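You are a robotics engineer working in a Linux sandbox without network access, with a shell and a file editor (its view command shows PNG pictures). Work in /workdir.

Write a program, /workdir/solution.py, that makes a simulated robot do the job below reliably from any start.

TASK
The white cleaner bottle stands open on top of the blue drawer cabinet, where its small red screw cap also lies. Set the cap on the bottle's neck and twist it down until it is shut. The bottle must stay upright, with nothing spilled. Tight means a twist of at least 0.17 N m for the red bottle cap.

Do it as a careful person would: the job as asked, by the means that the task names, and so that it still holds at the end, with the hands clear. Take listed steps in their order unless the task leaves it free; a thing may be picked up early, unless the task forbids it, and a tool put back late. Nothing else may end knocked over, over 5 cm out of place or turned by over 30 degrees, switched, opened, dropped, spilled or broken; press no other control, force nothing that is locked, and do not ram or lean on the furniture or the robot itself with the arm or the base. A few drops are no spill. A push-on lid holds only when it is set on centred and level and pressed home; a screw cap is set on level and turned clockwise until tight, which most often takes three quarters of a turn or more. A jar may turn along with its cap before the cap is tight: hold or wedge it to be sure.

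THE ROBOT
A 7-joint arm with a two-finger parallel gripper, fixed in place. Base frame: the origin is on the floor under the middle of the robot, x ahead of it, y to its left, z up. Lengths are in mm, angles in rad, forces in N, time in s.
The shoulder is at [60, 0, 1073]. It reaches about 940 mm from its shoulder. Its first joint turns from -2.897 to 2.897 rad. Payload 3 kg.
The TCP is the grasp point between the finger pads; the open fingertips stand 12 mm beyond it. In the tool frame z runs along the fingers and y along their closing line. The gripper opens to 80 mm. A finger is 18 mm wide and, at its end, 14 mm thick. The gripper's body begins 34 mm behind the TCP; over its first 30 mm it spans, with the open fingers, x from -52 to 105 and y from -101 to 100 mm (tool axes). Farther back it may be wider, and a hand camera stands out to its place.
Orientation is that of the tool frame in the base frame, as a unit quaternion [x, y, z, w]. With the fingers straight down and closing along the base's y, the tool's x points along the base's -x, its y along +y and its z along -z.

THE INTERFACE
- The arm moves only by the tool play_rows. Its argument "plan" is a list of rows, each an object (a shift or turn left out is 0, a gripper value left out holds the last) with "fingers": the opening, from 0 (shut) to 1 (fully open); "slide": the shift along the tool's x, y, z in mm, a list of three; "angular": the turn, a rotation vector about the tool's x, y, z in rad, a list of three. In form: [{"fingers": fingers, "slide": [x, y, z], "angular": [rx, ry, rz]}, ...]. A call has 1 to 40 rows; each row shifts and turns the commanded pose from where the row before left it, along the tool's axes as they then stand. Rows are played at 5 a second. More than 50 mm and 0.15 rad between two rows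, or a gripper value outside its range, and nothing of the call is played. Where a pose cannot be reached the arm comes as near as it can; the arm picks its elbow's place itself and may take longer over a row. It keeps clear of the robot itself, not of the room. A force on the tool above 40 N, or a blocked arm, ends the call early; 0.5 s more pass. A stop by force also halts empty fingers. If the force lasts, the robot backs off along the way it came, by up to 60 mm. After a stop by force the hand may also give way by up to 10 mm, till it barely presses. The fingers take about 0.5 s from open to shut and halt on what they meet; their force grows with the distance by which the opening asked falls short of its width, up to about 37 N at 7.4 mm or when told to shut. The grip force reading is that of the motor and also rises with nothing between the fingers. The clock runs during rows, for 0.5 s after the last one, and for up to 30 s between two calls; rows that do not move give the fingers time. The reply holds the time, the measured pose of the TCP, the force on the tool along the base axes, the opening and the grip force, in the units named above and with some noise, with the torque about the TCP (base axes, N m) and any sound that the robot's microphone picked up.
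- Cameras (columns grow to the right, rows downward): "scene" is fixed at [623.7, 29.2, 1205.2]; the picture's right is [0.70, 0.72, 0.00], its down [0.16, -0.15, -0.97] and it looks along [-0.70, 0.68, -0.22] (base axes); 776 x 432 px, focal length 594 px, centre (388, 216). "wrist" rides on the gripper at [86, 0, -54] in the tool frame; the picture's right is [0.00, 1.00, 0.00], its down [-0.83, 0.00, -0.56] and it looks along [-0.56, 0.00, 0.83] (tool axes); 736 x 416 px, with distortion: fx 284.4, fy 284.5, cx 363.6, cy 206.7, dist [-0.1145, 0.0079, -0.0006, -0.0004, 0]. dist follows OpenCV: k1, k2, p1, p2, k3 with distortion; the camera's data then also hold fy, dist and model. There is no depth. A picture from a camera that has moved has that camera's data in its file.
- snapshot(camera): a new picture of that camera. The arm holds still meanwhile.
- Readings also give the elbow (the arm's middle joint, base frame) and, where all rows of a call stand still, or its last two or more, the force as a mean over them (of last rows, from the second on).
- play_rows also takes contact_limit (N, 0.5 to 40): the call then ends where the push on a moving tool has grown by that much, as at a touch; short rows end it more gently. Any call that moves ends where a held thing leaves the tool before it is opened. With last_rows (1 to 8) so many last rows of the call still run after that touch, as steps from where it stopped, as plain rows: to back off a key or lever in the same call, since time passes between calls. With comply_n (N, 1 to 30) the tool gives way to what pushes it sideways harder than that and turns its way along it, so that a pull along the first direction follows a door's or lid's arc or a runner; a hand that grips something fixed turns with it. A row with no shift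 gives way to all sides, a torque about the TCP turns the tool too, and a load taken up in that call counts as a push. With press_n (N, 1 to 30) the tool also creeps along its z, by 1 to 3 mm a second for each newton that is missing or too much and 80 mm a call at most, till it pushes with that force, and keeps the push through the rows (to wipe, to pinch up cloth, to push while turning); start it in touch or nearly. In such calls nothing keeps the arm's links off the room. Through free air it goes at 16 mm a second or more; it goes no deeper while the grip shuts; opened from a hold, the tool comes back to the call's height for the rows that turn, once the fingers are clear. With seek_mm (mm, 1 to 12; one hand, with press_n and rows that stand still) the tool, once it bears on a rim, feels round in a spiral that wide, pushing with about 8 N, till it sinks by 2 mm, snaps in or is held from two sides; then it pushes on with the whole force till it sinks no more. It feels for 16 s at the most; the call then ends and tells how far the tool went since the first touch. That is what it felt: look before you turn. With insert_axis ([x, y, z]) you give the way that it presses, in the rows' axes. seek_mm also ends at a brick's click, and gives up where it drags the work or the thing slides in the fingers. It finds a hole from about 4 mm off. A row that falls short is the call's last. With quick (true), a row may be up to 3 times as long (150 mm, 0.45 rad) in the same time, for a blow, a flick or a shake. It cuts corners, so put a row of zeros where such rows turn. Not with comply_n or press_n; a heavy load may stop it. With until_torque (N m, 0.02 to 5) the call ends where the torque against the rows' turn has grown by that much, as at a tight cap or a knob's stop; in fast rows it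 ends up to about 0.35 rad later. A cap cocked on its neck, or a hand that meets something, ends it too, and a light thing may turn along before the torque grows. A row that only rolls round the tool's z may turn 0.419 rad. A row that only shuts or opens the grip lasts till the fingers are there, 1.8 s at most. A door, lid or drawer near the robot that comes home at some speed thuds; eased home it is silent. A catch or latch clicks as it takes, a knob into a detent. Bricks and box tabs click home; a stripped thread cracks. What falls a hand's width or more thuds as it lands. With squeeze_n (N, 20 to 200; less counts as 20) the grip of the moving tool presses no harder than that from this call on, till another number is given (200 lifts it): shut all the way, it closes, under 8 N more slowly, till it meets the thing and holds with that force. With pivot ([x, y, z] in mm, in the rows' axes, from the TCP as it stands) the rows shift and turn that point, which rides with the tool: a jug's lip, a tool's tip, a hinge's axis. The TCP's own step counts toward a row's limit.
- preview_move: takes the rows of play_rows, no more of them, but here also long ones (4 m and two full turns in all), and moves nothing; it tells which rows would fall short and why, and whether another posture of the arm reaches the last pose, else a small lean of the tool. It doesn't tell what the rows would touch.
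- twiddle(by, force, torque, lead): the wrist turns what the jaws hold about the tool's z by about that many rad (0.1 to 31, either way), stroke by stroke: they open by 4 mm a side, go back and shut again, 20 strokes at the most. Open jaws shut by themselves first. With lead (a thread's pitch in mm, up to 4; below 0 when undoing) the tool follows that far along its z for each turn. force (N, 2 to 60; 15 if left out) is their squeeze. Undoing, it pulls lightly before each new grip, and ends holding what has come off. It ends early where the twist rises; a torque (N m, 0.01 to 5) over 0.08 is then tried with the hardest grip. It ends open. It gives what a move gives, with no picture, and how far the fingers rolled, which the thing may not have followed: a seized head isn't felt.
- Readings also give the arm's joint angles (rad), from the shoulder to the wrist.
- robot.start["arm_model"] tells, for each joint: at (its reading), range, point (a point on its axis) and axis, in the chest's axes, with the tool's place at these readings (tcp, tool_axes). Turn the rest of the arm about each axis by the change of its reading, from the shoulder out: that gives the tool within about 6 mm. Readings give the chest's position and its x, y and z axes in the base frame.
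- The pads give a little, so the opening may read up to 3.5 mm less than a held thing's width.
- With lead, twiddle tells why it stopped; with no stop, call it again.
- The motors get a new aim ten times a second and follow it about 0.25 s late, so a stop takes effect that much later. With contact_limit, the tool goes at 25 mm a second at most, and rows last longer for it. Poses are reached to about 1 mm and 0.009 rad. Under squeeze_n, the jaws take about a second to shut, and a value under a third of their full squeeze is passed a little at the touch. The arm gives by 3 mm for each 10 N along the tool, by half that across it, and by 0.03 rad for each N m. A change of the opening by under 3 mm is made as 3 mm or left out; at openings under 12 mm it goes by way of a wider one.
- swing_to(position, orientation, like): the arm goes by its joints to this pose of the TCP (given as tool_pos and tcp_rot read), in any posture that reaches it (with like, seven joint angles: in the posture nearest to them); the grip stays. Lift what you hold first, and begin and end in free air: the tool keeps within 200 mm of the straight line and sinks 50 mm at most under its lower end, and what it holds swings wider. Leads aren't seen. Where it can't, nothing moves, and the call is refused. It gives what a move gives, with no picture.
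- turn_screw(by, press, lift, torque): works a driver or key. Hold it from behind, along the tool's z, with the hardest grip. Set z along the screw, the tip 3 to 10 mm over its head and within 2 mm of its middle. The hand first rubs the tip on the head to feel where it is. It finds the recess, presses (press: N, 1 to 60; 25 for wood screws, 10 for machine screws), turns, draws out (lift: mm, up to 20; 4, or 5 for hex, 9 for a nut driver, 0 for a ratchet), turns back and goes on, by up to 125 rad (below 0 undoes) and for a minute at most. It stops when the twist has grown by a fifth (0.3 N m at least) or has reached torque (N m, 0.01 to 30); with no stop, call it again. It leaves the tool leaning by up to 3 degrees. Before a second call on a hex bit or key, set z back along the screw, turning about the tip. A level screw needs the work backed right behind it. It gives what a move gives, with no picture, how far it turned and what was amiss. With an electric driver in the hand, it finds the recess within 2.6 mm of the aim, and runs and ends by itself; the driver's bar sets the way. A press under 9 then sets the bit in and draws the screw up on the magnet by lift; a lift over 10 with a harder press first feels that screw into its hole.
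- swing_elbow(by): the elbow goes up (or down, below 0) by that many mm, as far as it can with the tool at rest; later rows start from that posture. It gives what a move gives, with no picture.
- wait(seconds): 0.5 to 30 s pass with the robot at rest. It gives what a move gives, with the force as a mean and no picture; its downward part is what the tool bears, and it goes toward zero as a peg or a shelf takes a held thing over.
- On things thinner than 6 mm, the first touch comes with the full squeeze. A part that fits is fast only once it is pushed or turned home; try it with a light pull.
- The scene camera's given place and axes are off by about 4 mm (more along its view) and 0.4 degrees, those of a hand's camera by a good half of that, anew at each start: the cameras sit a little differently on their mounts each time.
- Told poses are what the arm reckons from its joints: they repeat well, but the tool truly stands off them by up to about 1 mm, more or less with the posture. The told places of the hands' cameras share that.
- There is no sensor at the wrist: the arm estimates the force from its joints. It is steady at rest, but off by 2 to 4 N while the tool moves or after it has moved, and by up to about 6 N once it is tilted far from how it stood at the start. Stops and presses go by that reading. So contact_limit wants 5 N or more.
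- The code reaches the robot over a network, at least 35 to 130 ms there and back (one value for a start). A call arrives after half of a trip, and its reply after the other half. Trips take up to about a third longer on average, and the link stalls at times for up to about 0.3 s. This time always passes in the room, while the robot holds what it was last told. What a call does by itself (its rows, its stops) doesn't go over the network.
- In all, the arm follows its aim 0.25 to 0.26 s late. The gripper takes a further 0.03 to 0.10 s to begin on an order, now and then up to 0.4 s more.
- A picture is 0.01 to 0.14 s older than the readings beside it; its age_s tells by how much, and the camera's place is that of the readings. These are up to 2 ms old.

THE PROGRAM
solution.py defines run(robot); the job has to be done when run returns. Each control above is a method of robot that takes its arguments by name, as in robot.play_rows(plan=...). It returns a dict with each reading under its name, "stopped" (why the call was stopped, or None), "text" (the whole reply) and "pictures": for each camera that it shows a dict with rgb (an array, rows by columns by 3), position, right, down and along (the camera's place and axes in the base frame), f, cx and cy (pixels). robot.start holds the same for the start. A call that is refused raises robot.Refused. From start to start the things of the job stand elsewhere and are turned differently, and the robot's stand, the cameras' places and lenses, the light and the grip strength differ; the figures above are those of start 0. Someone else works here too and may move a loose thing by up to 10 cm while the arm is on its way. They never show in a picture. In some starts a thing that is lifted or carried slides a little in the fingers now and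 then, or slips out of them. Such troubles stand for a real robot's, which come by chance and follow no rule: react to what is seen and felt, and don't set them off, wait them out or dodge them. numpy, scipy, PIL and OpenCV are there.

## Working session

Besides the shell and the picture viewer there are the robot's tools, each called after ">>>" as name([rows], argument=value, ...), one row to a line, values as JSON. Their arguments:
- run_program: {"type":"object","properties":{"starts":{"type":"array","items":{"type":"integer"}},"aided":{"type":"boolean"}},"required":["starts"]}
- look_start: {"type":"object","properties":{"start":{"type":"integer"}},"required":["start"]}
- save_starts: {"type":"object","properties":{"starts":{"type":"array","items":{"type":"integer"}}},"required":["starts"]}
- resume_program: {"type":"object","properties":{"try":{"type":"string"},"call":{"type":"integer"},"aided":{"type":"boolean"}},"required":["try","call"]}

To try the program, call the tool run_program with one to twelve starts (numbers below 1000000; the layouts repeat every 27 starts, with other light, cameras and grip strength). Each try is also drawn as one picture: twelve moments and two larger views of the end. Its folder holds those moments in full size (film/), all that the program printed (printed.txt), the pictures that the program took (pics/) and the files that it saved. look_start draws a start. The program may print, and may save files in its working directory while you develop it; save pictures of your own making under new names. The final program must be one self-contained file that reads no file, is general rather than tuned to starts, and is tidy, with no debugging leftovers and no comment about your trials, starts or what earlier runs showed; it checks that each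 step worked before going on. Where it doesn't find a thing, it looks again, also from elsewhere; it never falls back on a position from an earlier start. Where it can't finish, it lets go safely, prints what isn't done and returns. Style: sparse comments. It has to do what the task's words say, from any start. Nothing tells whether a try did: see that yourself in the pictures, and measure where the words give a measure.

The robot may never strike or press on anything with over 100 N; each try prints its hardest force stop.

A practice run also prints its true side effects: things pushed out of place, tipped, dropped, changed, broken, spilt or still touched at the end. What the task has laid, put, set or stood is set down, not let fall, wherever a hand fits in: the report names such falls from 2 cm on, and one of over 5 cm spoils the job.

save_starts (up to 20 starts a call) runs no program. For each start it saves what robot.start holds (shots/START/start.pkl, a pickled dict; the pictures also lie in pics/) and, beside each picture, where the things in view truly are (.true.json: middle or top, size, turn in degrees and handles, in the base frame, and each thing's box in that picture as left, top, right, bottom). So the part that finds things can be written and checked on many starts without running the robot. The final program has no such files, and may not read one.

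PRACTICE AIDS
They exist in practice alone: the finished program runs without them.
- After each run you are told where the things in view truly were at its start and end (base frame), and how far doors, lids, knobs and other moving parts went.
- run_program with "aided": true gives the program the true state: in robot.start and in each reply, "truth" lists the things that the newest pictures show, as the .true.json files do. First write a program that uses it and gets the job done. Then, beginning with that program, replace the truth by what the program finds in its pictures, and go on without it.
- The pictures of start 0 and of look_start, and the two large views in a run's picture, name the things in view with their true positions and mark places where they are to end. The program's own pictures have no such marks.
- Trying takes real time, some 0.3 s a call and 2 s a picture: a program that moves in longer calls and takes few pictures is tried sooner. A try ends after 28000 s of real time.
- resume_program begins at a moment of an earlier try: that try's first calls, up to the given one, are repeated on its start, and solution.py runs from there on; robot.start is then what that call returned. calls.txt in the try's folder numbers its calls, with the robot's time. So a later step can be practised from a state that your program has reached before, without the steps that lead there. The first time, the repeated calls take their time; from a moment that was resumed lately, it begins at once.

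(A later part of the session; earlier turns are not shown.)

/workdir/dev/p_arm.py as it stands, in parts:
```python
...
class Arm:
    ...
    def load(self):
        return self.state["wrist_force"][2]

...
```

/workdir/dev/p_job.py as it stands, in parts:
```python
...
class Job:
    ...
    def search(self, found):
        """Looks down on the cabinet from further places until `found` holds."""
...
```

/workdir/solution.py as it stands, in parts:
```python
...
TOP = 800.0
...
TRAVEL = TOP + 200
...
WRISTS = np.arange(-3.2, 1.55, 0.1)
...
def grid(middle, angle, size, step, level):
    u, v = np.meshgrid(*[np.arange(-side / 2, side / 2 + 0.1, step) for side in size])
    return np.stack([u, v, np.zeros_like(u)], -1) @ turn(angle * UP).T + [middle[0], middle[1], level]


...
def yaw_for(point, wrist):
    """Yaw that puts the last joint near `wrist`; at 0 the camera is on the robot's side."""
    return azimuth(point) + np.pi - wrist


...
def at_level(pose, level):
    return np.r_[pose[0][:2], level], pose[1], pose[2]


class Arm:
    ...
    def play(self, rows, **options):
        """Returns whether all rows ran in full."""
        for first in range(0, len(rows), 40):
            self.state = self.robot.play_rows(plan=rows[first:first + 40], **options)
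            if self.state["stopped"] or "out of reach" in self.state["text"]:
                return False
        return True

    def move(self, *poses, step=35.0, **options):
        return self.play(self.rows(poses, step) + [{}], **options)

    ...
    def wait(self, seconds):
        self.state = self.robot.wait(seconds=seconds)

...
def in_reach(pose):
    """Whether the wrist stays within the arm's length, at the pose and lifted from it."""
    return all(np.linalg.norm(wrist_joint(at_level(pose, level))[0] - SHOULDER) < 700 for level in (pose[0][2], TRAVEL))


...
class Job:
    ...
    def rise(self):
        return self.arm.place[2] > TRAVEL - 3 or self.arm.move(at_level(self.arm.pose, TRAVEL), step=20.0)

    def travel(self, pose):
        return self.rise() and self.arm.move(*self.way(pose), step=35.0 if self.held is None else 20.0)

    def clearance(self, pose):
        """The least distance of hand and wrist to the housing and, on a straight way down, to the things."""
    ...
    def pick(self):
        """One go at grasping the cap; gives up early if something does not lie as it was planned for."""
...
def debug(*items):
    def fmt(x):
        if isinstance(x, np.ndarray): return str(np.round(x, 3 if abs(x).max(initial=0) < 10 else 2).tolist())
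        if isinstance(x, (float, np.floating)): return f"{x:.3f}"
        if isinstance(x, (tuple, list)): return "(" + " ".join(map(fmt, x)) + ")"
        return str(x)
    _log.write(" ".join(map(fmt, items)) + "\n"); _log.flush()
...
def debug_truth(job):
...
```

```bash
cd /workdir && sh dev/show.sh runs/029_start21 220 | tail -120; cat dev/show.sh dev/build.sh
```

```text
press 35 [-0.02, 0.16, 11.8] [-0.001, -0.003] (-0.300 0.200 30.100) (-0.180 0.020 -0.060) 29.100 29.500 None
press 35 [-0.03, -0.18, 11.3] [0.001, 0.003] (-0.700 -0.900 30.600) (-0.120 -0.030 0.010) 28.900 28.700 None
press 35 [-0.03, -0.08, 10.8] [0.001, 0.003] (-0.800 -1.500 32.800) (-0.170 -0.020 0.020) 28.900 29.200 None
press 35 [-0.03, -0.06, 10.8] [0.0, 0.001] (-0.800 -1.700 34.400) (-0.230 0.030 -0.010) 28.900 28.800 None
turned 5.500
twist 0.150 [0.18, 0.045, 6.499] [-0.002, -0.002] (-0.600 0.700 27.200) (-0.200 0.030 0.120) 28.900 29.500 None
gauge 0.060 0.285 (-0.300 0.500 27.100)
TRUE rel 261 bottle -6 (76 781 874) 0 cap 116 (76 781 944) 0
press 35 [0.179, 0.144, 6.299] [-0.002, -0.002] (0.300 -0.800 29.400) (-0.250 0.030 0.030) 28.900 28.700 None
press 1.500 [0.229, 0.317, 6.299] [0.005, 0.002] (0.500 -1.800 27.300) (-0.070 -0.070 0.070) 28.900 29.200 None
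press 1.500 [0.059, 0.123, 6.299] [0.001, 0.001] (0.700 0 23.300) (-0.060 0 0.080) 28.900 29.200 None
press 1.500 [0.059, 0.023, 6.299] [0.001, 0.001] (0.800 1.200 20.500) (0 0.010 0.080) 28.900 28.800 None
press 1.500 [-0.041, -0.077, 6.299] [0.001, 0.001] (1.400 2 17.700) (0.050 -0.040 0.070) 28.900 29.300 None
press 1.500 [-0.129, -0.081, 6.299] [-0.001, 0.001] (0 2.800 14.700) (0.070 -0.120 0.080) 28.900 28.800 None
press 1.500 [0.068, 0.006, 6.299] [-0.0, 0.003] (-0.200 1.200 11.500) (0.100 -0.070 0.040) 28.900 29.400 None
press 1.500 [-0.115, -0.285, 6.299] [-0.003, 0.002] (-0.200 1.900 9.500) (0.030 -0.030 0.140) 28.900 29.500 None
press 1.500 [-0.315, -0.685, 6.299] [-0.003, 0.002] (-0.200 2.400 6.800) (0.120 -0.070 0.110) 28.900 29.200 None
press 1.500 [-0.12, -0.499, 6.199] [-0.002, 0.004] (-0.600 1.800 4.100) (-0.010 -0.120 0.120) 28.900 29 None
press 1.500 [-0.12, -0.599, 6.299] [-0.002, 0.004] (-0.600 1.900 2.800) (0.010 -0.150 0.130) 28.900 28.400 None
press 1.500 [0.146, -0.574, 6.299] [0.003, 0.0] (-0.800 0.300 1.800) (-0.200 -0.240 0.020) 28.900 29.200 None
TRUE rel 260 bottle -6 (76 781 874) 0 cap 117 (76 781 944) 0
PIC 474.400 ([76.5, 780.4, 976.5] 5.843 -0.143) -1.230 ((cleaner (76 781 874) 0) (red bot (76 781 944) 0) )
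inspect 0.435 ([0.017, 0.303, 0.0] 0.143) (12.023 0.168)
settle [-0.029, -0.222, 0.315] 0 0 0.003
press 35 [0.0, 0.1, 12.4] [0.001, 0.001] (0.100 -1.500 4.400) (0.030 -0.040 0.100) 28.900 29.400 None
press 35 [0.0, 0.3, 12.5] [0.001, 0.001] (0.100 -2.100 7.100) (-0.050 -0.030 0.100) 28.900 29.100 None
press 35 [-0.09, -0.06, 12.4] [-0.001, -0.005] (-0.700 -1.800 12) (-0.240 -0.070 0.050) 28.900 29.500 None
press 35 [-0.01, 0.22, 12.4] [0.002, -0.001] (-0.600 -2.300 13.800) (-0.070 -0.130 0.010) 28.900 28.900 None
press 35 [-0.26, 0.23, 12.4] [-0.005, -0.004] (0.100 -2.900 16.800) (-0.120 -0.040 -0.030) 28.900 29 None
press 35 [0.01, 0.53, 12.4] [-0.0, -0.003] (-0.400 -4.500 19.400) (-0.110 -0.160 -0.060) 28.900 29.100 None
press 35 [0.01, 0.54, 12.3] [-0.001, -0.004] (-0.500 -4.500 22.300) (-0.110 -0.170 -0.060) 28.900 28.800 None
press 35 [0.3, 0.74, 12.2] [0.001, -0.005] (-1.500 -3.900 24.700) (-0.050 -0.180 -0.010) 28.900 29.200 None
press 35 [0.2, 0.44, 12.1] [0.001, -0.005] (-1.400 -0.900 27.100) (0 -0.180 -0.050) 28.900 29 None
press 35 [0.28, 0.59, 11.7] [0.003, 0.003] (-1.300 -2.200 30.400) (-0.020 -0.170 0.050) 28.900 29.600 None
press 35 [0.2, 0.51, 10.3] [0.0, -0.001] (-1.200 -1.200 30.800) (-0.050 -0.090 0.010) 28.900 28.900 None
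press 35 [0.11, 0.13, 10.3] [-0.0, -0.003] (-0.800 1.100 30.900) (0 -0.050 0.020) 28.900 29.400 None
press 35 [0.21, 0.43, 10.2] [-0.0, -0.003] (-0.700 -0.800 31.700) (0.020 -0.110 -0.050) 28.900 29.600 None
press 35 [0.21, 0.34, 10.1] [-0.001, -0.005] (-0.200 0.600 37.400) (-0.330 -0.150 0.010) 28.900 29.100 None
press 35 [0.1, 0.4, 7.8] [0.001, 0.001] (1.800 -0.100 31.800) (0.120 -0.060 0) 29.100 29 None
press 2 [0.013, 0.397, 7.8] [-0.001, 0.002] (1.800 0.300 28.800) (0.170 -0.040 0) 29.100 28.700 None
press 2 [-0.093, 0.069, 7.7] [-0.0, 0.006] (1.800 1.900 26.200) (0.090 -0.050 0) 29.100 28.700 None
press 2 [-0.475, -0.718, 7.6] [-0.003, 0.004] (1.900 3.700 23.400) (0.030 0.010 -0.020) 29.100 29.700 None
press 2 [-0.205, -0.625, 7.6] [0.001, 0.005] (0.400 2.800 21) (-0.050 -0.020 -0.040) 29.100 29.300 None
press 2 [-0.285, -0.902, 7.6] [-0.002, 0.002] (-0.300 2.600 18.100) (-0.090 0 -0.010) 29.100 28.400 None
press 2 [-0.196, -0.986, 7.6] [-0.0, -0.001] (0.800 2.100 14.100) (-0.080 -0.080 -0.020) 29.100 28.900 None
press 2 [-0.088, -0.416, 7.6] [-0.001, 0.003] (0 0.500 11.900) (-0.130 -0.140 -0.020) 29.100 28.900 None
press 2 [-0.105, -0.426, 7.6] [0.001, 0.005] (0 0.700 9) (-0.100 -0.100 -0.050) 29.100 29.300 None
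press 2 [-0.003, -0.413, 7.6] [0.001, 0.003] (-0.100 0.500 6) (-0.130 -0.130 0.040) 29.100 29.200 None
press 2 [0.097, -0.613, 7.8] [0.001, 0.003] (-0.400 0.900 4.800) (-0.170 -0.150 0.040) 29.100 29.300 None
press 2 [-0.097, -0.987, 7.9] [0.0, -0.001] (-0.600 0.100 1.200) (-0.240 -0.110 0.040) 29.100 29.200 None
TRUE rel 260 bottle -6 (76 781 874) 0 cap 117 (76 780 944) 0
PIC 520.900 ([76.5, 780.0, 976.8] 5.844 -0.143) -1.236 ((cleaner (76 781 874) 0) (red bot (76 781 944) 0) )
inspect 0.440 ([0.107, 0.377, 0.0] 0.214) (11.978 0.126)
settle [-0.041, -0.697, 0.313] -0.002 0.006 -0.002
settle [0.059, 0.003, -0.287] -0.002 -0.003 -0.004
press 35 [-0.01, 0.1, 12.5] [0.0, -0.004] (-0.500 -1.200 3.300) (-0.060 -0.080 -0.010) 28.900 28.900 None
press 35 [0.28, 1.07, 12.5] [0.002, 0.002] (-0.900 -1.900 6.600) (0.020 -0.220 -0.020) 28.900 28.300 None
press 35 [-0.02, 0.29, 12.3] [0.001, -0.002] (-0.700 -1.500 8.800) (0.050 -0.210 0.020) 28.900 28.700 None
press 35 [-0.29, 0.28, 12.3] [-0.003, -0.001] (-0.700 -1.700 11.600) (0.060 -0.080 0.040) 28.900 28.900 None
press 35 [-0.2, 0.4, 12.3] [-0.002, -0.004] (-0.400 -2.700 14.500) (-0.010 -0.120 0.020) 28.900 29 None
press 35 [0.08, 0.58, 12.3] [0.001, -0.0] (-0.400 -2.200 16.600) (0.120 -0.190 -0.050) 28.900 29.200 None
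press 35 [-0.02, 0.29, 12.3] [0.001, -0.002] (-0.600 -1.900 19.800) (0.100 -0.240 -0.060) 28.900 28.300 None
press 35 [-0.03, 0.29, 12.2] [0.003, -0.003] (-0.600 -2.600 22.500) (0.030 -0.250 -0.090) 28.900 29.100 None
press 35 [-0.11, 0.1, 12.2] [0.0, -0.004] (-1.400 -0.600 24.900) (0.060 -0.100 -0.100) 28.900 29.500 None
press 35 [-0.11, 0.1, 12.0] [0.0, -0.004] (-1.500 -1.400 27.900) (0.060 -0.130 -0.100) 28.900 29 None
press 35 [-0.12, 0.27, 11.6] [0.002, 0.002] (-1.300 -1.800 30.700) (0.050 -0.160 -0.110) 28.900 29.300 None
press 35 [0.08, 0.47, 11.1] [0.002, 0.002] (-1.700 -2.200 32.900) (0.020 -0.150 -0.120) 28.900 29.400 None
press 35 [0.09, 0.58, 11.0] [-0.001, 0.0] (-2 -3.300 36.100) (0 -0.210 -0.020) 28.900 29.100 None
turned 5.800
twist 0.300 [0.104, 0.168, 5.5] [-0.002, 0.002] (-0.300 -1.100 28.100) (-0.080 -0.160 0.070) 29.100 28.800 None
gauge 0.170 0.298 (-0.300 -1 27.800)
TRUE rel 261 bottle -15 (76 782 874) 0 cap 107 (76 782 943) 0
press 35 [0.196, 0.183, 5.4] [-0.001, -0.001] (-1.200 -0.400 30.600) (-0.090 -0.070 -0.100) 28.900 29.500 None
press 1.200 [-0.1, -0.005, 5.3] [-0.002, -0.003] (-0.200 2.100 27.100) (0.050 -0.050 -0.090) 28.900 29.200 None
press 1.200 [-0.197, -0.034, 5.4] [-0.002, 0.002] (1 2.300 24.600) (0.110 -0.130 -0.060) 28.900 29.200 None
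press 1.200 [-0.091, 0.048, 5.4] [-0.003, 0.005] (0.500 1.200 19.700) (0.190 -0.070 -0.040) 28.900 28.800 None
press 1.200 [-0.002, -0.147, 5.3] [-0.001, 0.004] (-0.100 2 17.300) (0.150 -0.140 0.020) 28.900 28.900 None
press 1.200 [-0.102, -0.347, 5.4] [-0.001, 0.004] (0 2.700 14.500) (0.200 -0.160 -0.020) 28.900 29.300 None
press 1.200 [-0.011, -1.03, 5.4] [0.0, 0.001] (-0.800 2 11.200) (0.060 -0.170 0) 28.900 28.900 None
press 1.200 [-0.011, -1.03, 5.5] [0.0, 0.001] (-0.700 2.100 8.400) (0.110 -0.180 0) 28.900 28.800 None
press 1.200 [0.17, -0.248, 5.4] [0.003, 0.004] (0.100 0 7.300) (-0.040 -0.240 -0.020) 28.900 29.300 None
press 1.200 [-0.309, -0.429, 5.4] [-0.0, 0.001] (0.900 0.200 4.100) (-0.090 -0.120 -0.030) 28.900 29.900 None
press 1.200 [-0.025, -0.235, 5.4] [0.002, 0.002] (-0.100 0.200 3.400) (-0.130 -0.070 -0.060) 28.900 29.300 None
press 1.200 [-0.602, 0.055, 5.5] [-0.001, 0.004] (0.700 -0.100 1.700) (-0.110 -0.100 -0.050) 28.900 28.800 None
press 1.200 [-0.418, 0.047, 5.5] [0.001, 0.005] (0.300 -0.200 0.900) (-0.130 -0.070 -0.040) 28.900 29.300 None
TRUE rel 260 bottle -15 (76 781 874) 0 cap 108 (76 781 944) 0
PIC 579.600 ([77.4, 780.3, 976.1] 5.840 -0.142) -1.234 ((cleaner (75 781 874) 0) (red bot (75 781 944) 0) )
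inspect 0.443 ([-0.145, 0.49, 0.0] 0.145) (11.987 0.223)
settle [0.137, -0.515, -0.182] 0.001 -0 0.005
settle [0.037, 0.185, 0.318] 0.002 -0.002 -0.003
press 35 [0.01, -0.0, 12.5] [-0.003, -0.002] (-2.100 -1.700 5.200) (-0.060 -0.300 0) 28.700 29.100 None
press 35 [0.1, 0.39, 12.6] [-0.001, -0.0] (-1.900 -1.900 8.400) (-0.090 -0.240 -0.010) 28.700 29.100 None
press 35 [-0.0, 0.2, 12.5] [-0.001, -0.002] (-1.900 -2.200 11.700) (-0.150 -0.290 0.010) 28.700 29.200 None
press 35 [0.0, 0.2, 12.5] [-0.001, -0.002] (-2 -2.800 14.600) (-0.140 -0.310 0.030) 28.700 29.300 None
press 35 [-0.1, 0.11, 12.5] [-0.002, -0.004] (-2 -3.200 17.400) (-0.160 -0.300 0.020) 28.700 29.200 None
press 35 [0.38, 0.88, 12.4] [0.002, 0.001] (-2.100 -3.400 20.900) (-0.120 -0.350 0.020) 28.700 29.500 None
press 35 [0.2, 0.4, 12.4] [-0.001, -0.002] (-1.800 -3.300 22.800) (-0.080 -0.360 0.060) 28.700 29.200 None
press 35 [0.09, 0.4, 12.4] [0.001, -0.003] (-1.900 -3.600 25.500) (-0.130 -0.370 0.010) 28.700 29.700 None
press 35 [-0.0, 0.6, 12.3] [-0.001, -0.002] (-1.800 -4.300 28.200) (-0.080 -0.240 0.040) 28.700 28.900 None
press 35 [-0.1, 0.41, 12.2] [-0.002, -0.004] (-1.200 -3.700 30.800) (-0.140 -0.200 0.040) 28.700 29.200 None
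press 35 [-0.0, 0.38, 12.3] [-0.001, -0.0] (-2.200 -3.200 33.700) (-0.120 -0.140 0.040) 28.700 29.300 None
turned 5.950
twist 0.150 [-0.54, 0.96, 11.7] [0.005, 0.002] (-3.100 -1.700 31.800) (0.080 -0.230 0.130) 28.900 28.500 None
gauge 0.180 1.126 (-2.800 -1.300 31.500)
TRUE rel 261 bottle -22 (75 783 874) 0 cap 100 (75 783 943) 0
press 3.200 [-0.32, 0.69, 11.7] [0.002, -0.002] (-2.400 2.100 28.400) (0.100 -0.190 -0.050) 28.900 29.600 None
press 3.200 [-0.22, 0.29, 11.8] [0.002, -0.002] (-2.400 2.900 26.100) (0.180 -0.190 -0.050) 28.900 28.800 None
press 3.200 [-0.17, 0.43, 11.8] [-0.006, 0.006] (-2 2 23.100) (0.210 -0.130 -0.080) 28.900 29.200 None
press 3.200 [0.01, -0.43, 11.9] [-0.003, 0.001] (-2.800 2.100 19.600) (0.220 -0.290 -0.070) 28.900 29.100 None
press 3.200 [0.39, -0.93, 11.9] [0.001, 0.002] (-3 2.100 17.300) (0.220 -0.270 -0.080) 28.900 29.200 None
press 3.200 [0.09, -0.63, 11.9] [0.001, 0.002] (-2.600 1.400 13.800) (0.190 -0.370 -0.090) 28.900 28.700 None
press 3.200 [-0.01, -0.25, 11.8] [-0.001, 0.004] (-2.500 1 11.200) (0.170 -0.330 -0.040) 28.900 29.200 None
press 3.200 [-0.01, -0.85, 11.9] [-0.001, 0.004] (-2.300 1.300 9) (0.170 -0.260 -0.030) 28.900 28.900 None
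press 3.200 [0.09, -0.26, 11.9] [-0.0, 0.006] (-2.700 0.100 6.100) (0.100 -0.270 -0.070) 28.900 28.800 None
press 3.200 [0.38, -1.52, 12.1] [0.002, -0.001] (-1.600 0.600 5.500) (0.030 -0.350 -0.060) 28.900 29.400 None
press 3.200 [0.17, -0.74, 11.6] [0.003, 0.003] (-1.200 -0.600 3.700) (0.010 -0.360 -0.050) 28.900 28.600 None
press 3.200 [-0.21, -0.35, 11.5] [-0.001, 0.004] (-1.400 -1.200 3.700) (-0.010 -0.260 0) 28.900 29 None
TRUE rel 261 bottle -22 (75 782 874) 0 cap 100 (76 782 944) 0
PIC 634.100 ([75.8, 781.3, 973.4] 5.693 -0.144) -1.093 ((cleaner (75 783 874) 0) (red bot (75 783 944) 0) )
inspect 0.458 ([-0.126, 0.991, 0.0] 0.221) (12.043 0.113)
grep -v '^note\|^look' $1/debug.txt | sed 's/stopped in row \([0-9]*\): the force on the tool changed.*got/touch@\1/; s/\.000//g; s/(steel d ([^)]*) [0-9]*)//' | cut -c1-${2:-200}
cd /workdir; cat dev/p_head.py dev/p_vis.py dev/p_fit.py dev/p_arm.py dev/p_job.py dev/p_dbg.py > solution.py; python -m pyflakes solution.py 2>/dev/null; python -m py_compile solution.py
```

```bash
cd /workdir && cat > dev/p_flip.py <<'EOF'

_calibrate = Job.calibrate
def _flip(self):
    _calibrate(self)
    while not self.pick():
        self.rise()
    self.rise()
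    if self.arm.holding:
        keep = self.level_tilt
        self.level_tilt = keep + 0.0
        best = None
        for spot in grid(self.cabinet.middle, self.cabinet.angle, (140, 210), 70.0, TOP + 60).reshape(-1, 3):
            for yaw in yaw_for(spot, WRISTS[12:-12:4]):
                pose = (spot, yaw, 0.87)
                room = min(self.clearance(pose), 60) if in_reach(pose) else 0
                if best is None or room > best[0]:
                    best = (room, pose)
        pose = best[1]
        self.travel(at_level(pose, TRAVEL))
        self.arm.move(pose, step=10.0)
        self.arm.play([{"angular": [0, 0.25, 0]}, {"angular": [0, 0.25, 0], "fingers": 1.0}, {}, {}], quick=True)
        self.arm.wait(2.0)
        debug("FLIPPED")
        debug_truth(self)
        self.arm.move(pose)
    self.held = self.cap = None
    self.rise()
Job.calibrate = _flip
EOF
sh dev/build.sh; cat dev/p_flip.py >> solution.py; cat dev/sum.py; ls runs | tail -20; tail -30 runs/029_start15/printed.txt
```

```text
import sys,glob,re
for d in sorted(glob.glob(f'/workdir/runs/{sys.argv[1]}_start*'),key=lambda d:int(d.split('start')[1])):
    try: L=open(d+'/debug.txt').read().split('\n')
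    except Exception: print(d,'no log'); continue
    ev=[]; last={}
    for l in L:
        if l.startswith('PIC'):
            t=l.split()[1][:-4]
            for n,k in (('cleaner','B'),('red bot','C')):
                m=re.search(n+r' \((.*?)\) (\w+)',l)
                if m:
                    p=[float(x) for x in m.group(1).split()]
                    if k=='B' or p[2]<816:
                        if k in last and (sum((a-b)**2 for a,b in zip(p,last[k][0]))>64 or abs(int(m.group(2))-last[k][1])>30): ev.append(f'[{k}@{t}s>{p[0]:.0f},{p[1]:.0f} t{m.group(2)}]')
                        last[k]=(p,int(m.group(2)))
        elif l.startswith('held'): ev.append('G')
        elif l.startswith('put'): ev.append('P')
        elif l.startswith('NEW') and 'None' not in l: ev.append('new'+('C' if '16' in l[:28] else 'B'))
        elif l.startswith('SLIP'): ev.append('s')
        elif l.startswith('SWING'): ev.append('w')
        elif l.startswith('hold None') or l.startswith('hold False'): ev.append('LOST')
        elif l.startswith('touch'): ev.append('t%.0f'%float(re.findall(r'\[(.*?)\]',l)[1].split(',')[2]))
        elif l.startswith('gauge'): ev.append('g'+'/'.join(x[:-1].replace('0.','.') for x in l.split()[1:3]))
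        elif l.startswith('HOME'): ev.append('H')
        elif l.startswith('TRUE rel'): ev.append('(%.0f)'%float(l.split()[2])) if ev[-1][0]=='g' else None
        elif l.startswith('inspect'): ev.append('|' if not l.endswith('None') else '|?')
        elif l.startswith('STOP') and 'force on the tool changed' not in l: ev.append('STOP('+l[20:90].split(']')[1][:45]+')')
    print(d.split('/')[-1][4:],' '.join(ev),open(d+'/printed.txt').read().replace('The cap is on the bottle and tight.','OK').strip()[:200])
024_start14
024_start5
024_start9
025_start14
026_start11
026_start13
026_start15
026_start16
026_start22
026_start5
027_start13
028_start14
029_start15
029_start18
029_start19
029_start20
029_start21
029_start23
029_start24
029_start7
The cap is on the bottle and tight.
```

>>> run_program(starts=[25,0,1,2], aided=true)

```text
start 25: the program ran to its end; ended at 386 s after 217 calls; force stops 1, the hardest at 40 N; side effects: none; picture: runs/030_start25/film.png
truly, at the start (base frame, mm): cleaner bottle middle [120.0, 721.0, 874.0], turned 154.0 degrees; blue wiping cloth middle [292.0, 482.0, 801.0], its own corners [[166.0, 360.0, 801.0], [405.0, 355.0, 802.0], [412.0, 597.0, 801.0], [173.0, 601.0, 801.0]], 100% lying open; red bottle cap middle [228.0, 670.0, 808.0], turned 0.0 degrees; steel dish middle [348.0, 770.0, 825.0], turned 0.0 degrees
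truly, at the end (base frame, mm): cleaner bottle middle [119.0, 722.0, 874.0], turned 131.0 degrees; red bottle cap middle [119.0, 722.0, 944.0], turned 46.0 degrees; steel dish middle [348.0, 770.0, 825.0], turned 0.0 degrees; tub lid middle [-90.0, 750.0, 776.0], turned 0.0 degrees; parts tub middle [-90.0, 750.0, 749.0], turned 0.0 degrees; blue wiping cloth middle [294.0, 482.0, 801.0], its own corners [[168.0, 360.0, 801.0], [407.0, 355.0, 802.0], [415.0, 597.0, 801.0], [176.0, 602.0, 801.0]], 100% lying open
The cap is on the bottle and tight.

start 0: the program ran to its end; ended at 373 s after 207 calls; force stops 0; side effects: none; picture: runs/030_start0/film.png
truly, at the start (base frame, mm): cleaner bottle middle [71.0, 594.0, 874.0], turned -27.0 degrees; sponge middle [-140.0, 580.0, 736.0]
truly, at the end (base frame, mm): cleaner bottle middle [67.0, 595.0, 874.0], turned -42.0 degrees; red bottle cap middle [67.0, 595.0, 944.0], turned 92.0 degrees; blue wiping cloth middle [240.0, 482.0, 801.0], its own corners [[115.0, 358.0, 801.0], [354.0, 355.0, 802.0], [359.0, 597.0, 801.0], [121.0, 600.0, 801.0]], 100% lying open; tub lid middle [-140.0, 750.0, 776.0], turned 0.0 degrees; sponge middle [-140.0, 580.0, 736.0]
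truly, parts that move: top cabinet drawer slides from 0 (shut) to 420 (open) mm: 0 at the start, 0 to 0 on the way, 0 at the end
The cap is on the bottle and tight.

start 1: the program ran to its end; ended at 392 s after 206 calls; force stops 0; side effects: none; picture: runs/030_start1/film.png
truly, at the start (base frame, mm): cleaner bottle middle [45.0, 755.0, 874.0], turned -135.0 degrees; blue wiping cloth middle [242.0, 482.0, 801.0], its own corners [[116.0, 360.0, 801.0], [355.0, 355.0, 802.0], [362.0, 597.0, 801.0], [123.0, 601.0, 801.0]], 100% lying open
truly, at the end (base frame, mm): cleaner bottle middle [45.0, 757.0, 874.0], turned -167.0 degrees; red bottle cap middle [45.0, 757.0, 944.0], turned 42.0 degrees; steel dish middle [273.0, 770.0, 825.0], turned 0.0 degrees; tub lid middle [-140.0, 750.0, 776.0], turned 0.0 degrees; parts tub middle [-140.0, 750.0, 749.0], turned 0.0 degrees; label printer plug middle [-140.0, 925.0, 753.0], turned 0.0 degrees
truly, parts that move: top cabinet drawer slides from 0 (shut) to 420 (open) mm: 0 at the start, 0 to 0 on the way, 0 at the end; print button slides from 0 (shut) to 3 (open) mm: -0 at the start, -0 to -0 on the way, -0 at the end
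The cap is on the bottle and tight.

start 2: the program ran to its end; ended at 532 s after 286 calls; force stops 0; side effects: none; picture: runs/030_start2/film.png
truly, at the start (base frame, mm): cleaner bottle middle [203.0, 692.0, 874.0], turned -136.0 degrees; blue wiping cloth middle [242.0, 482.0, 801.0], its own corners [[116.0, 360.0, 801.0], [355.0, 355.0, 802.0], [362.0, 597.0, 801.0], [123.0, 601.0, 801.0]], 100% lying open; top cabinet drawer middle [240.0, 474.0, 670.0], slid to 0.0 (shut 0.0, open 420.0)
truly, at the end (base frame, mm): cleaner bottle middle [201.0, 695.0, 874.0], turned -160.0 degrees; red bottle cap middle [201.0, 695.0, 944.0], turned 148.0 degrees; steel dish middle [220.0, 812.0, 825.0], turned 0.0 degrees; blue wiping cloth middle [240.0, 480.0, 801.0], its own corners [[118.0, 354.0, 801.0], [357.0, 356.0, 802.0], [357.0, 598.0, 801.0], [118.0, 595.0, 801.0]], 100% lying open
truly, parts that move: top cabinet drawer slides from 0 (shut) to 420 (open) mm: 0 at the start, 0 to 0 on the way, 0 at the end; middle cabinet drawer slides from 0 (shut) to 420 (open) mm: 0 at the start, 0 to 0 on the way, 0 at the end
The cap is on the bottle and tight.
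```

```bash
cd /workdir && python dev/sum.py 030; for s in 25 0 1 2; do echo == $s; grep -A1 FLIPPED runs/030_start$s/debug.txt | cut -c1-200; done; grep STOP runs/030_start25/debug.txt | grep -v "force on the tool changed" | cut -c1-300
```

```text
start0 G [C@60s>253,512 t180] G P newC [C@119s>311,491 t89] G P [C@149s>242,419 t0] G t15 | | g.07/.70 (278) g.16/.40 (295) g.18/.65 (302) g.24/.78 (308) g.24/.54 (308) | OK
start1 G [C@64s>149,480 t180] G P [C@114s>242,554 t90] G P [C@155s>244,556 t0] G t15 | | g.04/1.01 (73) g.10/.51 (89) g.22/.31 (102) g.22/.84 (102) g.15/.95 (103) g.24/.99 (103) | OK
start2 G [C@63s>149,478 t180] G P newC newC [C@144s>171,479 t90] G G P [C@206s>241,553 t180] G P [C@251s>311,487 t90] newC G P [C@299s>168,483 t0] G t15 | | g.01/.25 (171) g.11/.39 (187) g.25/.94 (200) g.23/.36 (200) g.23/.77 (200) | OK
start25 G [C@62s>193,477 t179] G P [C@110s>287,485 t90] newC G P [C@154s>223,483 t0] G s t14 | | g.02/.80 (74) g.10/.37 (92) g.25/.64 (105) g.22/1.00 (106) STOP( stopped in row 2: the force on the tool pass) g.24/.69 (106) | OK
== 25
FLIPPED
TRUE rel 0.000 bottle 154.000 (120.000 721.000 874.000) 0 cap 175.000 (193.000 477.000 809.000) 179
== 0
FLIPPED
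TRUE rel 0.000 bottle -27.000 (71.000 594.000 874.000) 0 cap 55.000 (253.000 512.000 809.000) 180
== 1
FLIPPED
TRUE rel 0.000 bottle -135.000 (45.000 755.000 874.000) 0 cap 177.000 (149.000 480.000 809.000) 180
== 2
FLIPPED
TRUE rel 0.000 bottle -136.000 (203.000 692.000 874.000) 0 cap 12.000 (149.000 478.000 809.000) 180
STOP 334.500 [118.3, 722.3, 949.0] stopped in row 2: the force on the tool passed its limit at 40 N (the readings are from after the stop); the commanded pose is now the measured one () (1.606 0.675 -0.152 1.405 0.108 1.070 -0.152)
```

```bash
cd /workdir && grep -n -v '^look\|^settle\|^press' runs/030_start2/debug.txt | sed 's/\.000//g; s/(steel d ([^)]*) [0-9]*)//' | cut -c1-210 | sed -n 38,140p
```

```text
46:note (15 16) [98.79, 713.48, 807.64] [0.0, 0.0, 1.0] 72 0.263 0.669 [98.8, 713.07, 807.64]
47:hollow 18.981 [0.0, 0.0, 1.0] 1 1.298 0.038
49:PIC 34.100 ([99.5, 713.0, 814.8] 3.158 -0.140) 1.426 ((cleaner (203 692 874) 0) (red bot (100 713 808) 1) )
50:held [1.708, 0.135, 6.955] 0.324 ([-0.658, -0.135, 0.093] 1.034) 28.400
51:FLIPPED
52:TRUE rel 0 bottle -136 (203 692 874) 0 cap 12 (149 478 809) 180
53:PIC 63.300 ([238.9, 686.0, 1090.1] 3.556 -0) 0.789 ((cleaner (203 692 874) 0)  (red bot (149 478 809) 180))
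54:note (14.800 2) [201.87, 693.17, 931.42] [0.0, 0.0, 1.0] 40 -0.176 0.070 [202.07, 693.05, 931.42]
56:PIC 67.400 ([239.0, 686.5, 1090.0] 5.354 0) -0.935 ((cleaner (203 692 874) 0)  (red bot (149 478 809) 180))
57:note (15 16) [146.98, 478.09, 808.0] [0.0, 0.0, 1.0] 39 0.340 0.103 None
58:NEW THING (15 16) [146.98, 478.09, 808.0] [0.0, 0.0, 1.0] 0.103 None
59:hollow 9.352 [0.0, 0.0, 1.0] 0.569 nan nan
60:note (14.800 2) [201.8, 693.36, 931.48] [0.0, 0.0, 1.0] 40 -0.332 0.089 [202.03, 693.09, 931.48]
62:dish [219.0, 800.71, 850.0] 0.168
63:option -73.679 ([147.73, 474.64, 816.99] 4.932 -0.489) 58.729
64:PIC 72.700 ([148.7, 474.9, 1000.0] 4.939 -0.492) -0.836 ((cleaner (203 692 874) 0) (red bot (149 478 809) 180) )
65:note (15 16) [148.04, 479.05, 808.0] [0.0, 0.0, -1.0] 50 0.002 0.192 [146.96, 478.08, 808.0]
66:hollow 16.831 [-0.0, -0.0, 1.0] 1 0.565 -0.780
68:dish [227.0, 800.71, 850.0] 0.106
69:PIC 79.300 ([149.6, 474.4, 863.2] 4.933 -0.487) -1.883 ((cleaner (203 692 874) 0) (red bot (149 478 809) 180) )
70:note (15 16) [148.47, 478.94, 808.96] [0.0, 0.0, -1.0] 72 0.282 0.512 [148.11, 478.57, 808.96]
71:hollow 17.980 [-0.0, -0.0, 1.0] 1 0.669 -0.602
73:PIC 82.100 ([148.9, 475.2, 819.6] 4.933 -0.487) -2.096 ((cleaner (203 692 874) 0) (red bot (149 478 809) 180) )
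74:note (15 16) [148.91, 477.49, 809.07] [0.0, 0.0, -1.0] 69 0.363 0.371 [148.3, 478.65, 809.07]
75:hollow 7.198 [-0.0, -0.0, 1.0] 1 2.128 -0.664
77:PIC 83.500 ([148.8, 475.2, 819.6] 4.933 -0.487) -2.096 ((cleaner (203 692 874) 0) (red bot (148 478 809) 180) )
78:held [1.76, -0.36, 11.06] 0.263 ([-0.058, 0.362, 0.031] 0.308) 28.600
79:option -7.076 ([161.05, 487.07, 824.68] 5.690 0.873) 63.735
80:put [168.96, 481.35, 815.17] [0.812, -0.545, -0.21] None
81:TRUE rel -44 bottle -136 (203 692 874) 0 cap 56 (169 481 816) 103
82:dish [227.0, 800.71, 850.0] 0.106
83:option -18.418 ([171.88, 479.39, 821.62] 5.692 -0.489) 80.949
84:PIC 112.700 ([171.9, 480.1, 999.5] 5.692 -0.485) -1.773 ((cleaner (203 692 874) 0) (red bot (170 480 817) 107) )
85:note (15 16) [165.88, 483.52, 815.0] [0.82, -0.572, 0.0] 46 -0.259 0.719 [168.96, 481.35, 815.0]
86:hollow 9.428 [0.82, -0.572, 0.0] 1 1.167 0.110
87:note (14.800 2) [202.77, 689.49, 931.23] [0.0, 0.0, 1.0] 38 0.561 0.108 [202.01, 693.11, 931.23]
89:dish [11.0, 500.71, 850.0] 0.095
90:PIC 119.100 ([169.6, 481.8, 869.9] 5.692 -0.485) -2.142 ((cleaner (203 692 874) 0) (red bot (170 480 817) 107) )
91:note (15 16) [150.23, 493.81, 808.0] [0.0, 0.0, 1.0] 30 -0.155 0.842 [165.94, 483.52, 815.06]
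92:NEW THING (15 16) [150.23, 493.81, 808.0] [0.0, 0.0, 1.0] 0.842 [165.94, 483.52, 815.06]
93:hollow 14.981 [0.0, 0.0, 1.0] 1 1.102 0.044
95:dish [139.0, 360.71, 850.0] 0.152
96:option 10.303 ([149.87, 494.16, 814.0] 5.432 0) 20.401
97:PIC 125.700 ([149.8, 494.5, 999.7] 5.427 0.006) -0.890 ((cleaner (203 692 874) 0) (red bot (170 480 817) 107) )
98:note (15 16) [177.76, 482.12, 815.0] [0.662, 0.75, 0.0] 25 0.635 0.306 [149.87, 494.16, 807.85]
99:NEW THING (15 16) [177.76, 482.12, 815.0] [0.662, 0.75, 0.0] 0.306 [149.87, 494.16, 807.85]
100:hollow 1.378 [-0.662, -0.75, -0.0] 1 0.992 -0.002
101:note (14.800 2) [202.18, 693.46, 931.04] [0.0, 0.0, 1.0] 38 -0.126 0.089 [202.02, 693.12, 931.04]
103:dish [15.0, 508.71, 850.0] 0.133
104:dish [15.0, 508.71, 850.0] 0.133
105:option -16.495 ([181.24, 486.1, 820.34] 3.989 0.780) 39.037
106:PIC 132 ([181.3, 485.8, 1000.2] 3.986 0.777) 0.265 ((cleaner (203 692 874) 0) (red bot (170 480 817) 107) )
107:note (15 16) [176.52, 485.42, 815.0] [0.656, 0.755, 0.0] 30 1.515 0.200 [177.75, 482.15, 815.0]
108:hollow 0.984 [-0.656, -0.755, -0.0] 1 1.023 0.339
110:dish [463.0, 348.71, 850.0] 0.142
111:PIC 138.800 ([180.5, 489.4, 868.9] 3.986 0.778) 0.190 ((cleaner (203 692 874) 0) (red bot (170 480 817) 107) )
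112:note (15 16) [176.63, 483.73, 815.0] [0.666, 0.746, 0.0] 28 0.399 0.472 [177.07, 485.2, 814.45]
113:hollow 2.727 [-0.666, -0.746, -0.0] 1 1.012 0.471
115:PIC 142.200 ([180.6, 488.9, 822.0] 3.994 0.788) 0.175 ((cleaner (203 692 874) 0) (red bot (170 480 817) 107) )
116:note (15 16) [176.18, 482.29, 814.12] [0.726, 0.687, 0.0] 23 -0.134 0.458 [176.94, 484.64, 814.12]
117:hollow 4.965 [-0.726, -0.687, -0.0] 1 1.011 0.397
119:PIC 144 ([180.6, 489.1, 822.3] 3.994 0.788) 0.175 ((cleaner (203 692 874) 0) (red bot (171 479 815) 90) )
120:held [-1.14, -1.26, 11.16] None None 15.400
121:PIC 151.500 ([240.0, 685.8, 1090.5] 3.557 -0) 0.840 ((cleaner (203 692 874) 0)  (red bot (170 479 815) 90))
122:note (14.800 2) [202.34, 693.25, 932.27] [0.0, 0.0, 1.0] 40 -0.244 0.070 [202.04, 693.14, 932.27]
124:PIC 155.800 ([238.8, 687.4, 1090.4] 5.360 -0.004) -0.895 ((cleaner (203 692 874) 0)  (red bot (170 479 815) 90))
125:note (14.800 2) [201.73, 693.28, 932.27] [0.0, 0.0, 1.0] 40 -0.298 0.114 [202.07, 693.12, 932.27]
127:PIC 159.900 ([88.9, 736.3, 1091.1] 3.772 -0.002) 0.859 ((cleaner (203 692 874) 0)  (red bot (170 479 815) 90))
128:note (15 16) [170.17, 480.05, 815.0] [-0.665, 0.746, 0.0] 72 0.492 0.108 None
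129:NEW THING (15 16) [170.17, 480.05, 815.0] [-0.665, 0.746, 0.0] 0.108 None
130:hollow 6.229 [-0.665, 0.746, 0.0] 1 1.154 -0.278
131:note (14.800 2) [202.4, 693.27, 932.31] [0.0, 0.0, 1.0] 39 -0.313 0.099 [202.06, 693.11, 932.31]
133:dish [219.0, 804.71, 850.0] 0.169
134:option -16.829 ([166.64, 483.96, 820.33] 5.440 0.780) 45.078
135:PIC 166.500 ([165.7, 484.3, 1000.3] 5.434 0.779) -0.588 ((cleaner (203 692 874) 0) (red bot (170 479 815) 90) )
136:note (15 16) [168.19, 481.76, 815.0] [-0.709, 0.706, 0.0] 72 0.063 0.211 [170.15, 480.03, 815.0]
137:hollow 0.936 [0.709, -0.706, -0.0] 1 1.119 -0.002
139:dish [219.0, 804.71, 850.0] 0.171
140:PIC 173.300 ([165.1, 485.5, 866.3] 5.444 0.781) -0.475 ((cleaner (203 692 874) 0) (red bot (170 479 815) 90) )
141:note (15 16) [168.78, 481.11, 816.5] [-0.691, 0.723, 0.0] 72 0.126 0.267 [168.72, 481.45, 816.5]
142:hollow 2.982 [0.691, -0.723, -0.0] 1 1.272 0.061
144:PIC 176.300 ([165.2, 485.1, 822.3] 5.443 0.780) -0.436 ((cleaner (203 692 874) 0) (red bot (170 479 815) 90) )
145:note (15 16) [168.9, 480.92, 816.32] [-0.701, 0.714, 0.0] 72 0.083 0.357 [168.76, 481.23, 816.32]
146:hollow 5.916 [0.701, -0.714, -0.0] 1 1.698 0.175
148:PIC 177.900 ([165.2, 485.1, 822.4] 5.443 0.780) -0.436 ((cleaner (203 692 874) 0) (red bot (171 479 815) 90) )
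149:held [-0.669, 0.011, 8.353] -0.128 ([0.174, -0.011, 0.172] 0.239) 28.800
150:option -9.200 ([241.46, 548.01, 821.9] 5.299 -0.489) 69.851
151:STOP 195.600 [241.7, 548.5, 821.5] stopped in row 15: the force on the tool changed by as much as was asked; the commanded pose now lies on the row's line, as far along as the tool got () (1.215 0.468 0.031
152:put [239.24, 552.23, 814.22] [-0.165, 0.244, 0.956] stopped in row 15: the force on the tool changed by as much as was asked; the commanded pose now lies on the row's line, as far along as the tool got
153:TRUE rel -23 bottle -136 (203 692 874) 0 cap 35 (240 553 812) 162
154:dish [223.0, 804.71, 850.0] 0.171
155:option 8 ([239.24, 552.23, 814.0] 4.799 0) 61.780
156:PIC 206.500 ([238.5, 552.4, 1000.1] 4.799 0.001) -0.415 ((cleaner (203 692 874) 0) (red bot (241 553 809) 180) )
157:note (15 16) [239.5, 554.78, 808.0] [0.0, 0.0, 1.0] 72 0.114 0.231 [239.24, 552.23, 808.0]
158:hollow 15.425 [0.0, 0.0, 1.0] 1 0.547 -0.865
159:note (14.800 2) [201.91, 693.33, 931.8] [0.0, 0.0, 1.0] 39 -0.221 0.078 [202.1, 693.11, 931.8]
161:dish [11.0, 540.71, 850.0] 0.202
162:dish [11.0, 540.71, 850.0] 0.202
163:option -73.679 ([239.81, 551.28, 816.99] 4.799 -0.489) 58.940
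164:PIC 210.400 ([240.1, 550.6, 1000.0] 4.804 -0.488) -0.899 ((cleaner (203 692 874) 0) (red bot (241 553 809) 180) )
165:note (15 16) [239.3, 554.25, 807.99] [0.0, 0.0, -1.0] 50 -0.012 0.219 [239.5, 554.79, 807.99]
166:hollow 16.856 [-0.0, -0.0, 1.0] 1 0.506 -0.864
167:note (14.800 2) [202.11, 690.83, 931.82] [0.0, 0.0, 1.0] 38 0.169 0.137 [202.09, 693.1, 931.82]
```

```bash
cd /workdir && grep -h "left the t" runs/*/debug.txt -H | cut -c1-170; ls runs/030_start2; ls shots | tr '\n' ' '; ls shots/15; ls runs/030_start2/pics | head; cat dev/off.py dev/data.py
```

```text
runs/021_start24/debug.txt:STOP 43.800 [308.3, 568.5, 1001.0] stopped in row 8: the held thing left the tool; the commanded pose is now the measured one () (0.756 0.311 0
runs/021_start24/debug.txt:STOP 430.100 [464.1, 672.1, 883.1] stopped in row 25: the held thing left the tool; the commanded pose is now the measured one () (0.881 0.906 
runs/021_start24/debug.txt:STOP 775.300 [464.8, 674.6, 875.2] stopped in row 27: the held thing left the tool; the commanded pose is now the measured one () (0.819 0.962 
runs/021_start24/debug.txt:STOP 1297.700 [466.4, 672.7, 956.5] stopped in row 9: the held thing left the tool; the commanded pose is now the measured one () (0.794 0.845 
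runs/022_start7/debug.txt:STOP 44.700 [273.1, 667.7, 908.3] stopped in row 6: the held thing left the tool; the commanded pose is now the measured one () (1.883 0.836 -0.
runs/022_start7/debug.txt:STOP 74.500 [132.8, 676.9, 998.8] stopped in row 9: the held thing left the tool; the commanded pose is now the measured one () (2.075 0.600 -0.
runs/026_start15/debug.txt:STOP 40.100 [222.3, 668.6, 954.3] stopped in row 8: the held thing left the tool; the commanded pose is now the measured one () (1.309 0.541 0.
runs/026_start15/debug.txt:STOP 73.500 [161.1, 657.4, 999.6] stopped in row 5: the held thing left the tool; the commanded pose is now the measured one () (1.361 0.417 0.
runs/029_start15/debug.txt:STOP 37.200 [223.2, 669.4, 889.0] stopped in row 5: the held thing left the tool; the commanded pose is now the measured one () (1.328 0.634 0.
runs/029_start24/debug.txt:STOP 43.900 [307.0, 563.5, 1000.6] stopped in row 10: the held thing left the tool; the commanded pose is now the measured one () (0.808 0.290 
calls.txt
debug.txt
film
film.png
pics
printed.txt
solution.py
0 1 10 11 12 13 14 15 16 17 18 19 2 20 21 22 23 24 25 26 27 28 29 3 30 31 32 33 34 35 36 37 38 39 4 5 6 7 8 9 pics
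start.pkl
000_scene.json
000_scene.png
000_wrist.json
000_wrist.png
004_wrist.json
004_wrist.png
007_wrist.json
007_wrist.png
009_wrist.json
009_wrist.png
import sys
def debug(*a): pass
def debug_truth(*a): pass
exec(''.join(open(f'/workdir/dev/p_{n}.py').read() for n in ('head','vis','fit','arm','job')))
def job(mid, ang, ring, dish):
    class R: start={}
    j=Job(R())
    c=Cabinet.__new__(Cabinet); c.middle=np.r_[mid,TOP]; c.angle=ang; c.axes=turn(ang*UP); j.cabinet=c
    j.ring=Thing(RING,RING_LEVEL,np.r_[ring,RING_LEVEL],UP); j.dish=np.r_[dish,850.]
    return j
import glob, json, cv2, numpy as np, pickle, re
def pic(path):
    p=json.load(open(path[:-4]+'.json')); p['rgb']=cv2.imread(path)[:,:,::-1].copy(); return p
def pics(run, cam='wrist'):
    return [pic(f) for f in sorted(glob.glob(f'{run}/pics/*_{cam}.png'))]
def over(s):
    return pics(glob.glob(f'/workdir/runs/01[678]_start{s}')[0])[1:4]
def layout_truth(l):
    T={}
    for s in (l,l+27):
        for f in glob.glob(f'/workdir/shots/{s}/pics/*.true.json'):
            for t in json.load(open(f))['things']: T[t['name']]=t
    for f in glob.glob(f'/workdir/runs/01[78]_start{l+108}/pics/*.true.json'):
        for t in json.load(open(f))['things']: T[t['name']]=t
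    return T
```

```bash
cd /workdir && cat > dev/moved.py <<'EOF'
import glob,json,re,os,numpy as np
for d in sorted(glob.glob('/workdir/runs/*_start*')):
    s=int(d.split('start')[1])
    if not os.path.exists(d+'/debug.txt'): continue
    L=[l for l in open(d+'/debug.txt') if l.startswith('PIC')]
    true={}
    for s2 in (s,s%27,s%27+108):
        for f in glob.glob(f'/workdir/shots/{s2}/pics/*.true.json'):
            j=json.load(open(f))
            j=j if isinstance(j,list) else j.get('things',j)
            for t in j:
                if isinstance(t,dict) and 'centre' in t: true.setdefault(t['name'][:7],t['centre'])
    out=[]
    for n in ('cleaner','red bot','steel d'):
        P=[]
        for l in L:
            m=re.search(n+r' \((.*?)\)',l)
            if m: P.append([float(x) for x in m.group(1).split()])
        if P:
            P=np.array(P)
            d0=np.linalg.norm(P[0][:2]-true[n][:2]) if n in true else -1
            if n=='red bot': P=P[P[:,2]<816]
            out.append(f'{n} {d0:.0f} {np.ptp(P[:,:2],axis=0).max() if len(P) else 0:.0f}')
    if out: print(d.split('/')[-1],out)
EOF
python dev/moved.py
```

```text
019_start0 ['cleaner 0 4', 'red bot -1 0', 'steel d -1 0']
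020_start12 ['cleaner 0 0', 'red bot -1 119', 'steel d 0 0']
020_start17 ['cleaner 0 13', 'red bot -1 0', 'steel d -1 0']
020_start26 ['cleaner 0 0', 'red bot -1 0', 'steel d -1 0']
020_start6 ['cleaner 0 4', 'red bot -1 1', 'steel d -1 0']
021_start12 ['cleaner 0 2', 'red bot -1 1', 'steel d 0 0']
021_start17 ['cleaner 0 6', 'red bot -1 0', 'steel d -1 0']
021_start24 ['cleaner 0 8', 'red bot -1 232', 'steel d -1 0']
021_start26 ['cleaner 0 4', 'red bot -1 1', 'steel d -1 0']
022_start1 ['cleaner 0 1', 'red bot -1 1', 'steel d -1 0']
022_start2 ['cleaner 0 3', 'red bot -1 1', 'steel d -1 0']
022_start24 ['cleaner 0 7', 'red bot -1 1', 'steel d -1 0']
022_start3 ['cleaner 0 2', 'red bot -1 0', 'steel d -1 0']
022_start4 ['cleaner 0 3', 'red bot -1 1', 'steel d -1 0']
022_start5 ['cleaner 0 16', 'red bot -1 0', 'steel d -1 0']
022_start7 ['cleaner 0 11', 'red bot -1 116', 'steel d -1 0']
022_start8 ['cleaner 0 6', 'red bot -1 1', 'steel d -1 0']
023_start10 ['cleaner 0 1', 'red bot -1 0', 'steel d -1 0']
023_start11 ['cleaner 0 1', 'red bot -1 0', 'steel d -1 0']
023_start13 ['cleaner 0 2', 'red bot -1 1', 'steel d -1 0']
023_start14 ['cleaner 0 1', 'red bot -1 1', 'steel d -1 0']
023_start5 ['cleaner 0 1', 'red bot -1 261', 'steel d -1 0']
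023_start9 ['cleaner 0 0', 'red bot -1 1', 'steel d -1 0']
024_start10 ['cleaner 0 7', 'red bot -1 1', 'steel d -1 0']
024_start11 ['cleaner 0 13', 'red bot -1 1', 'steel d -1 0']
024_start13 ['cleaner 0 8', 'red bot -1 2', 'steel d -1 0']
024_start14 ['cleaner 0 17', 'red bot -1 0', 'steel d -1 0']
024_start5 ['cleaner 0 17', 'red bot -1 1', 'steel d -1 0']
024_start9 ['cleaner 0 6', 'red bot -1 1', 'steel d -1 0']
026_start11 ['cleaner 0 18', 'red bot -1 0', 'steel d -1 0']
026_start13 ['cleaner 0 6', 'red bot -1 1', 'steel d -1 0']
026_start15 ['cleaner 0 0', 'red bot -1 85', 'steel d -1 0']
026_start16 ['cleaner 0 10', 'red bot -1 1', 'steel d -1 0']
026_start22 ['cleaner 0 11', 'red bot 0 245', 'steel d 0 0']
026_start5 ['cleaner 0 7', 'red bot -1 1', 'steel d -1 0']
029_start15 ['cleaner 0 8', 'red bot -1 11', 'steel d -1 0']
029_start18 ['cleaner 0 7', 'red bot -1 0', 'steel d -1 0']
029_start19 ['cleaner 0 2', 'red bot -1 1', 'steel d -1 0']
029_start20 ['cleaner 0 3', 'red bot -1 1', 'steel d -1 0']
029_start21 ['cleaner 0 6', 'red bot 0 2', 'steel d -1 0']
029_start23 ['cleaner 0 4', 'red bot 0 2', 'steel d -1 0']
029_start24 ['cleaner 0 4', 'red bot -1 57', 'steel d -1 0']
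029_start7 ['cleaner 0 3', 'red bot -1 1', 'steel d -1 0']
030_start0 ['cleaner 0 5', 'red bot -1 252', 'steel d -1 0']
030_start1 ['cleaner 0 2', 'red bot -1 191', 'steel d -1 0']
030_start2 ['cleaner 0 4', 'red bot -1 235', 'steel d -1 0']
030_start25 ['cleaner 0 1', 'red bot 0 193', 'steel d 0 0']
```

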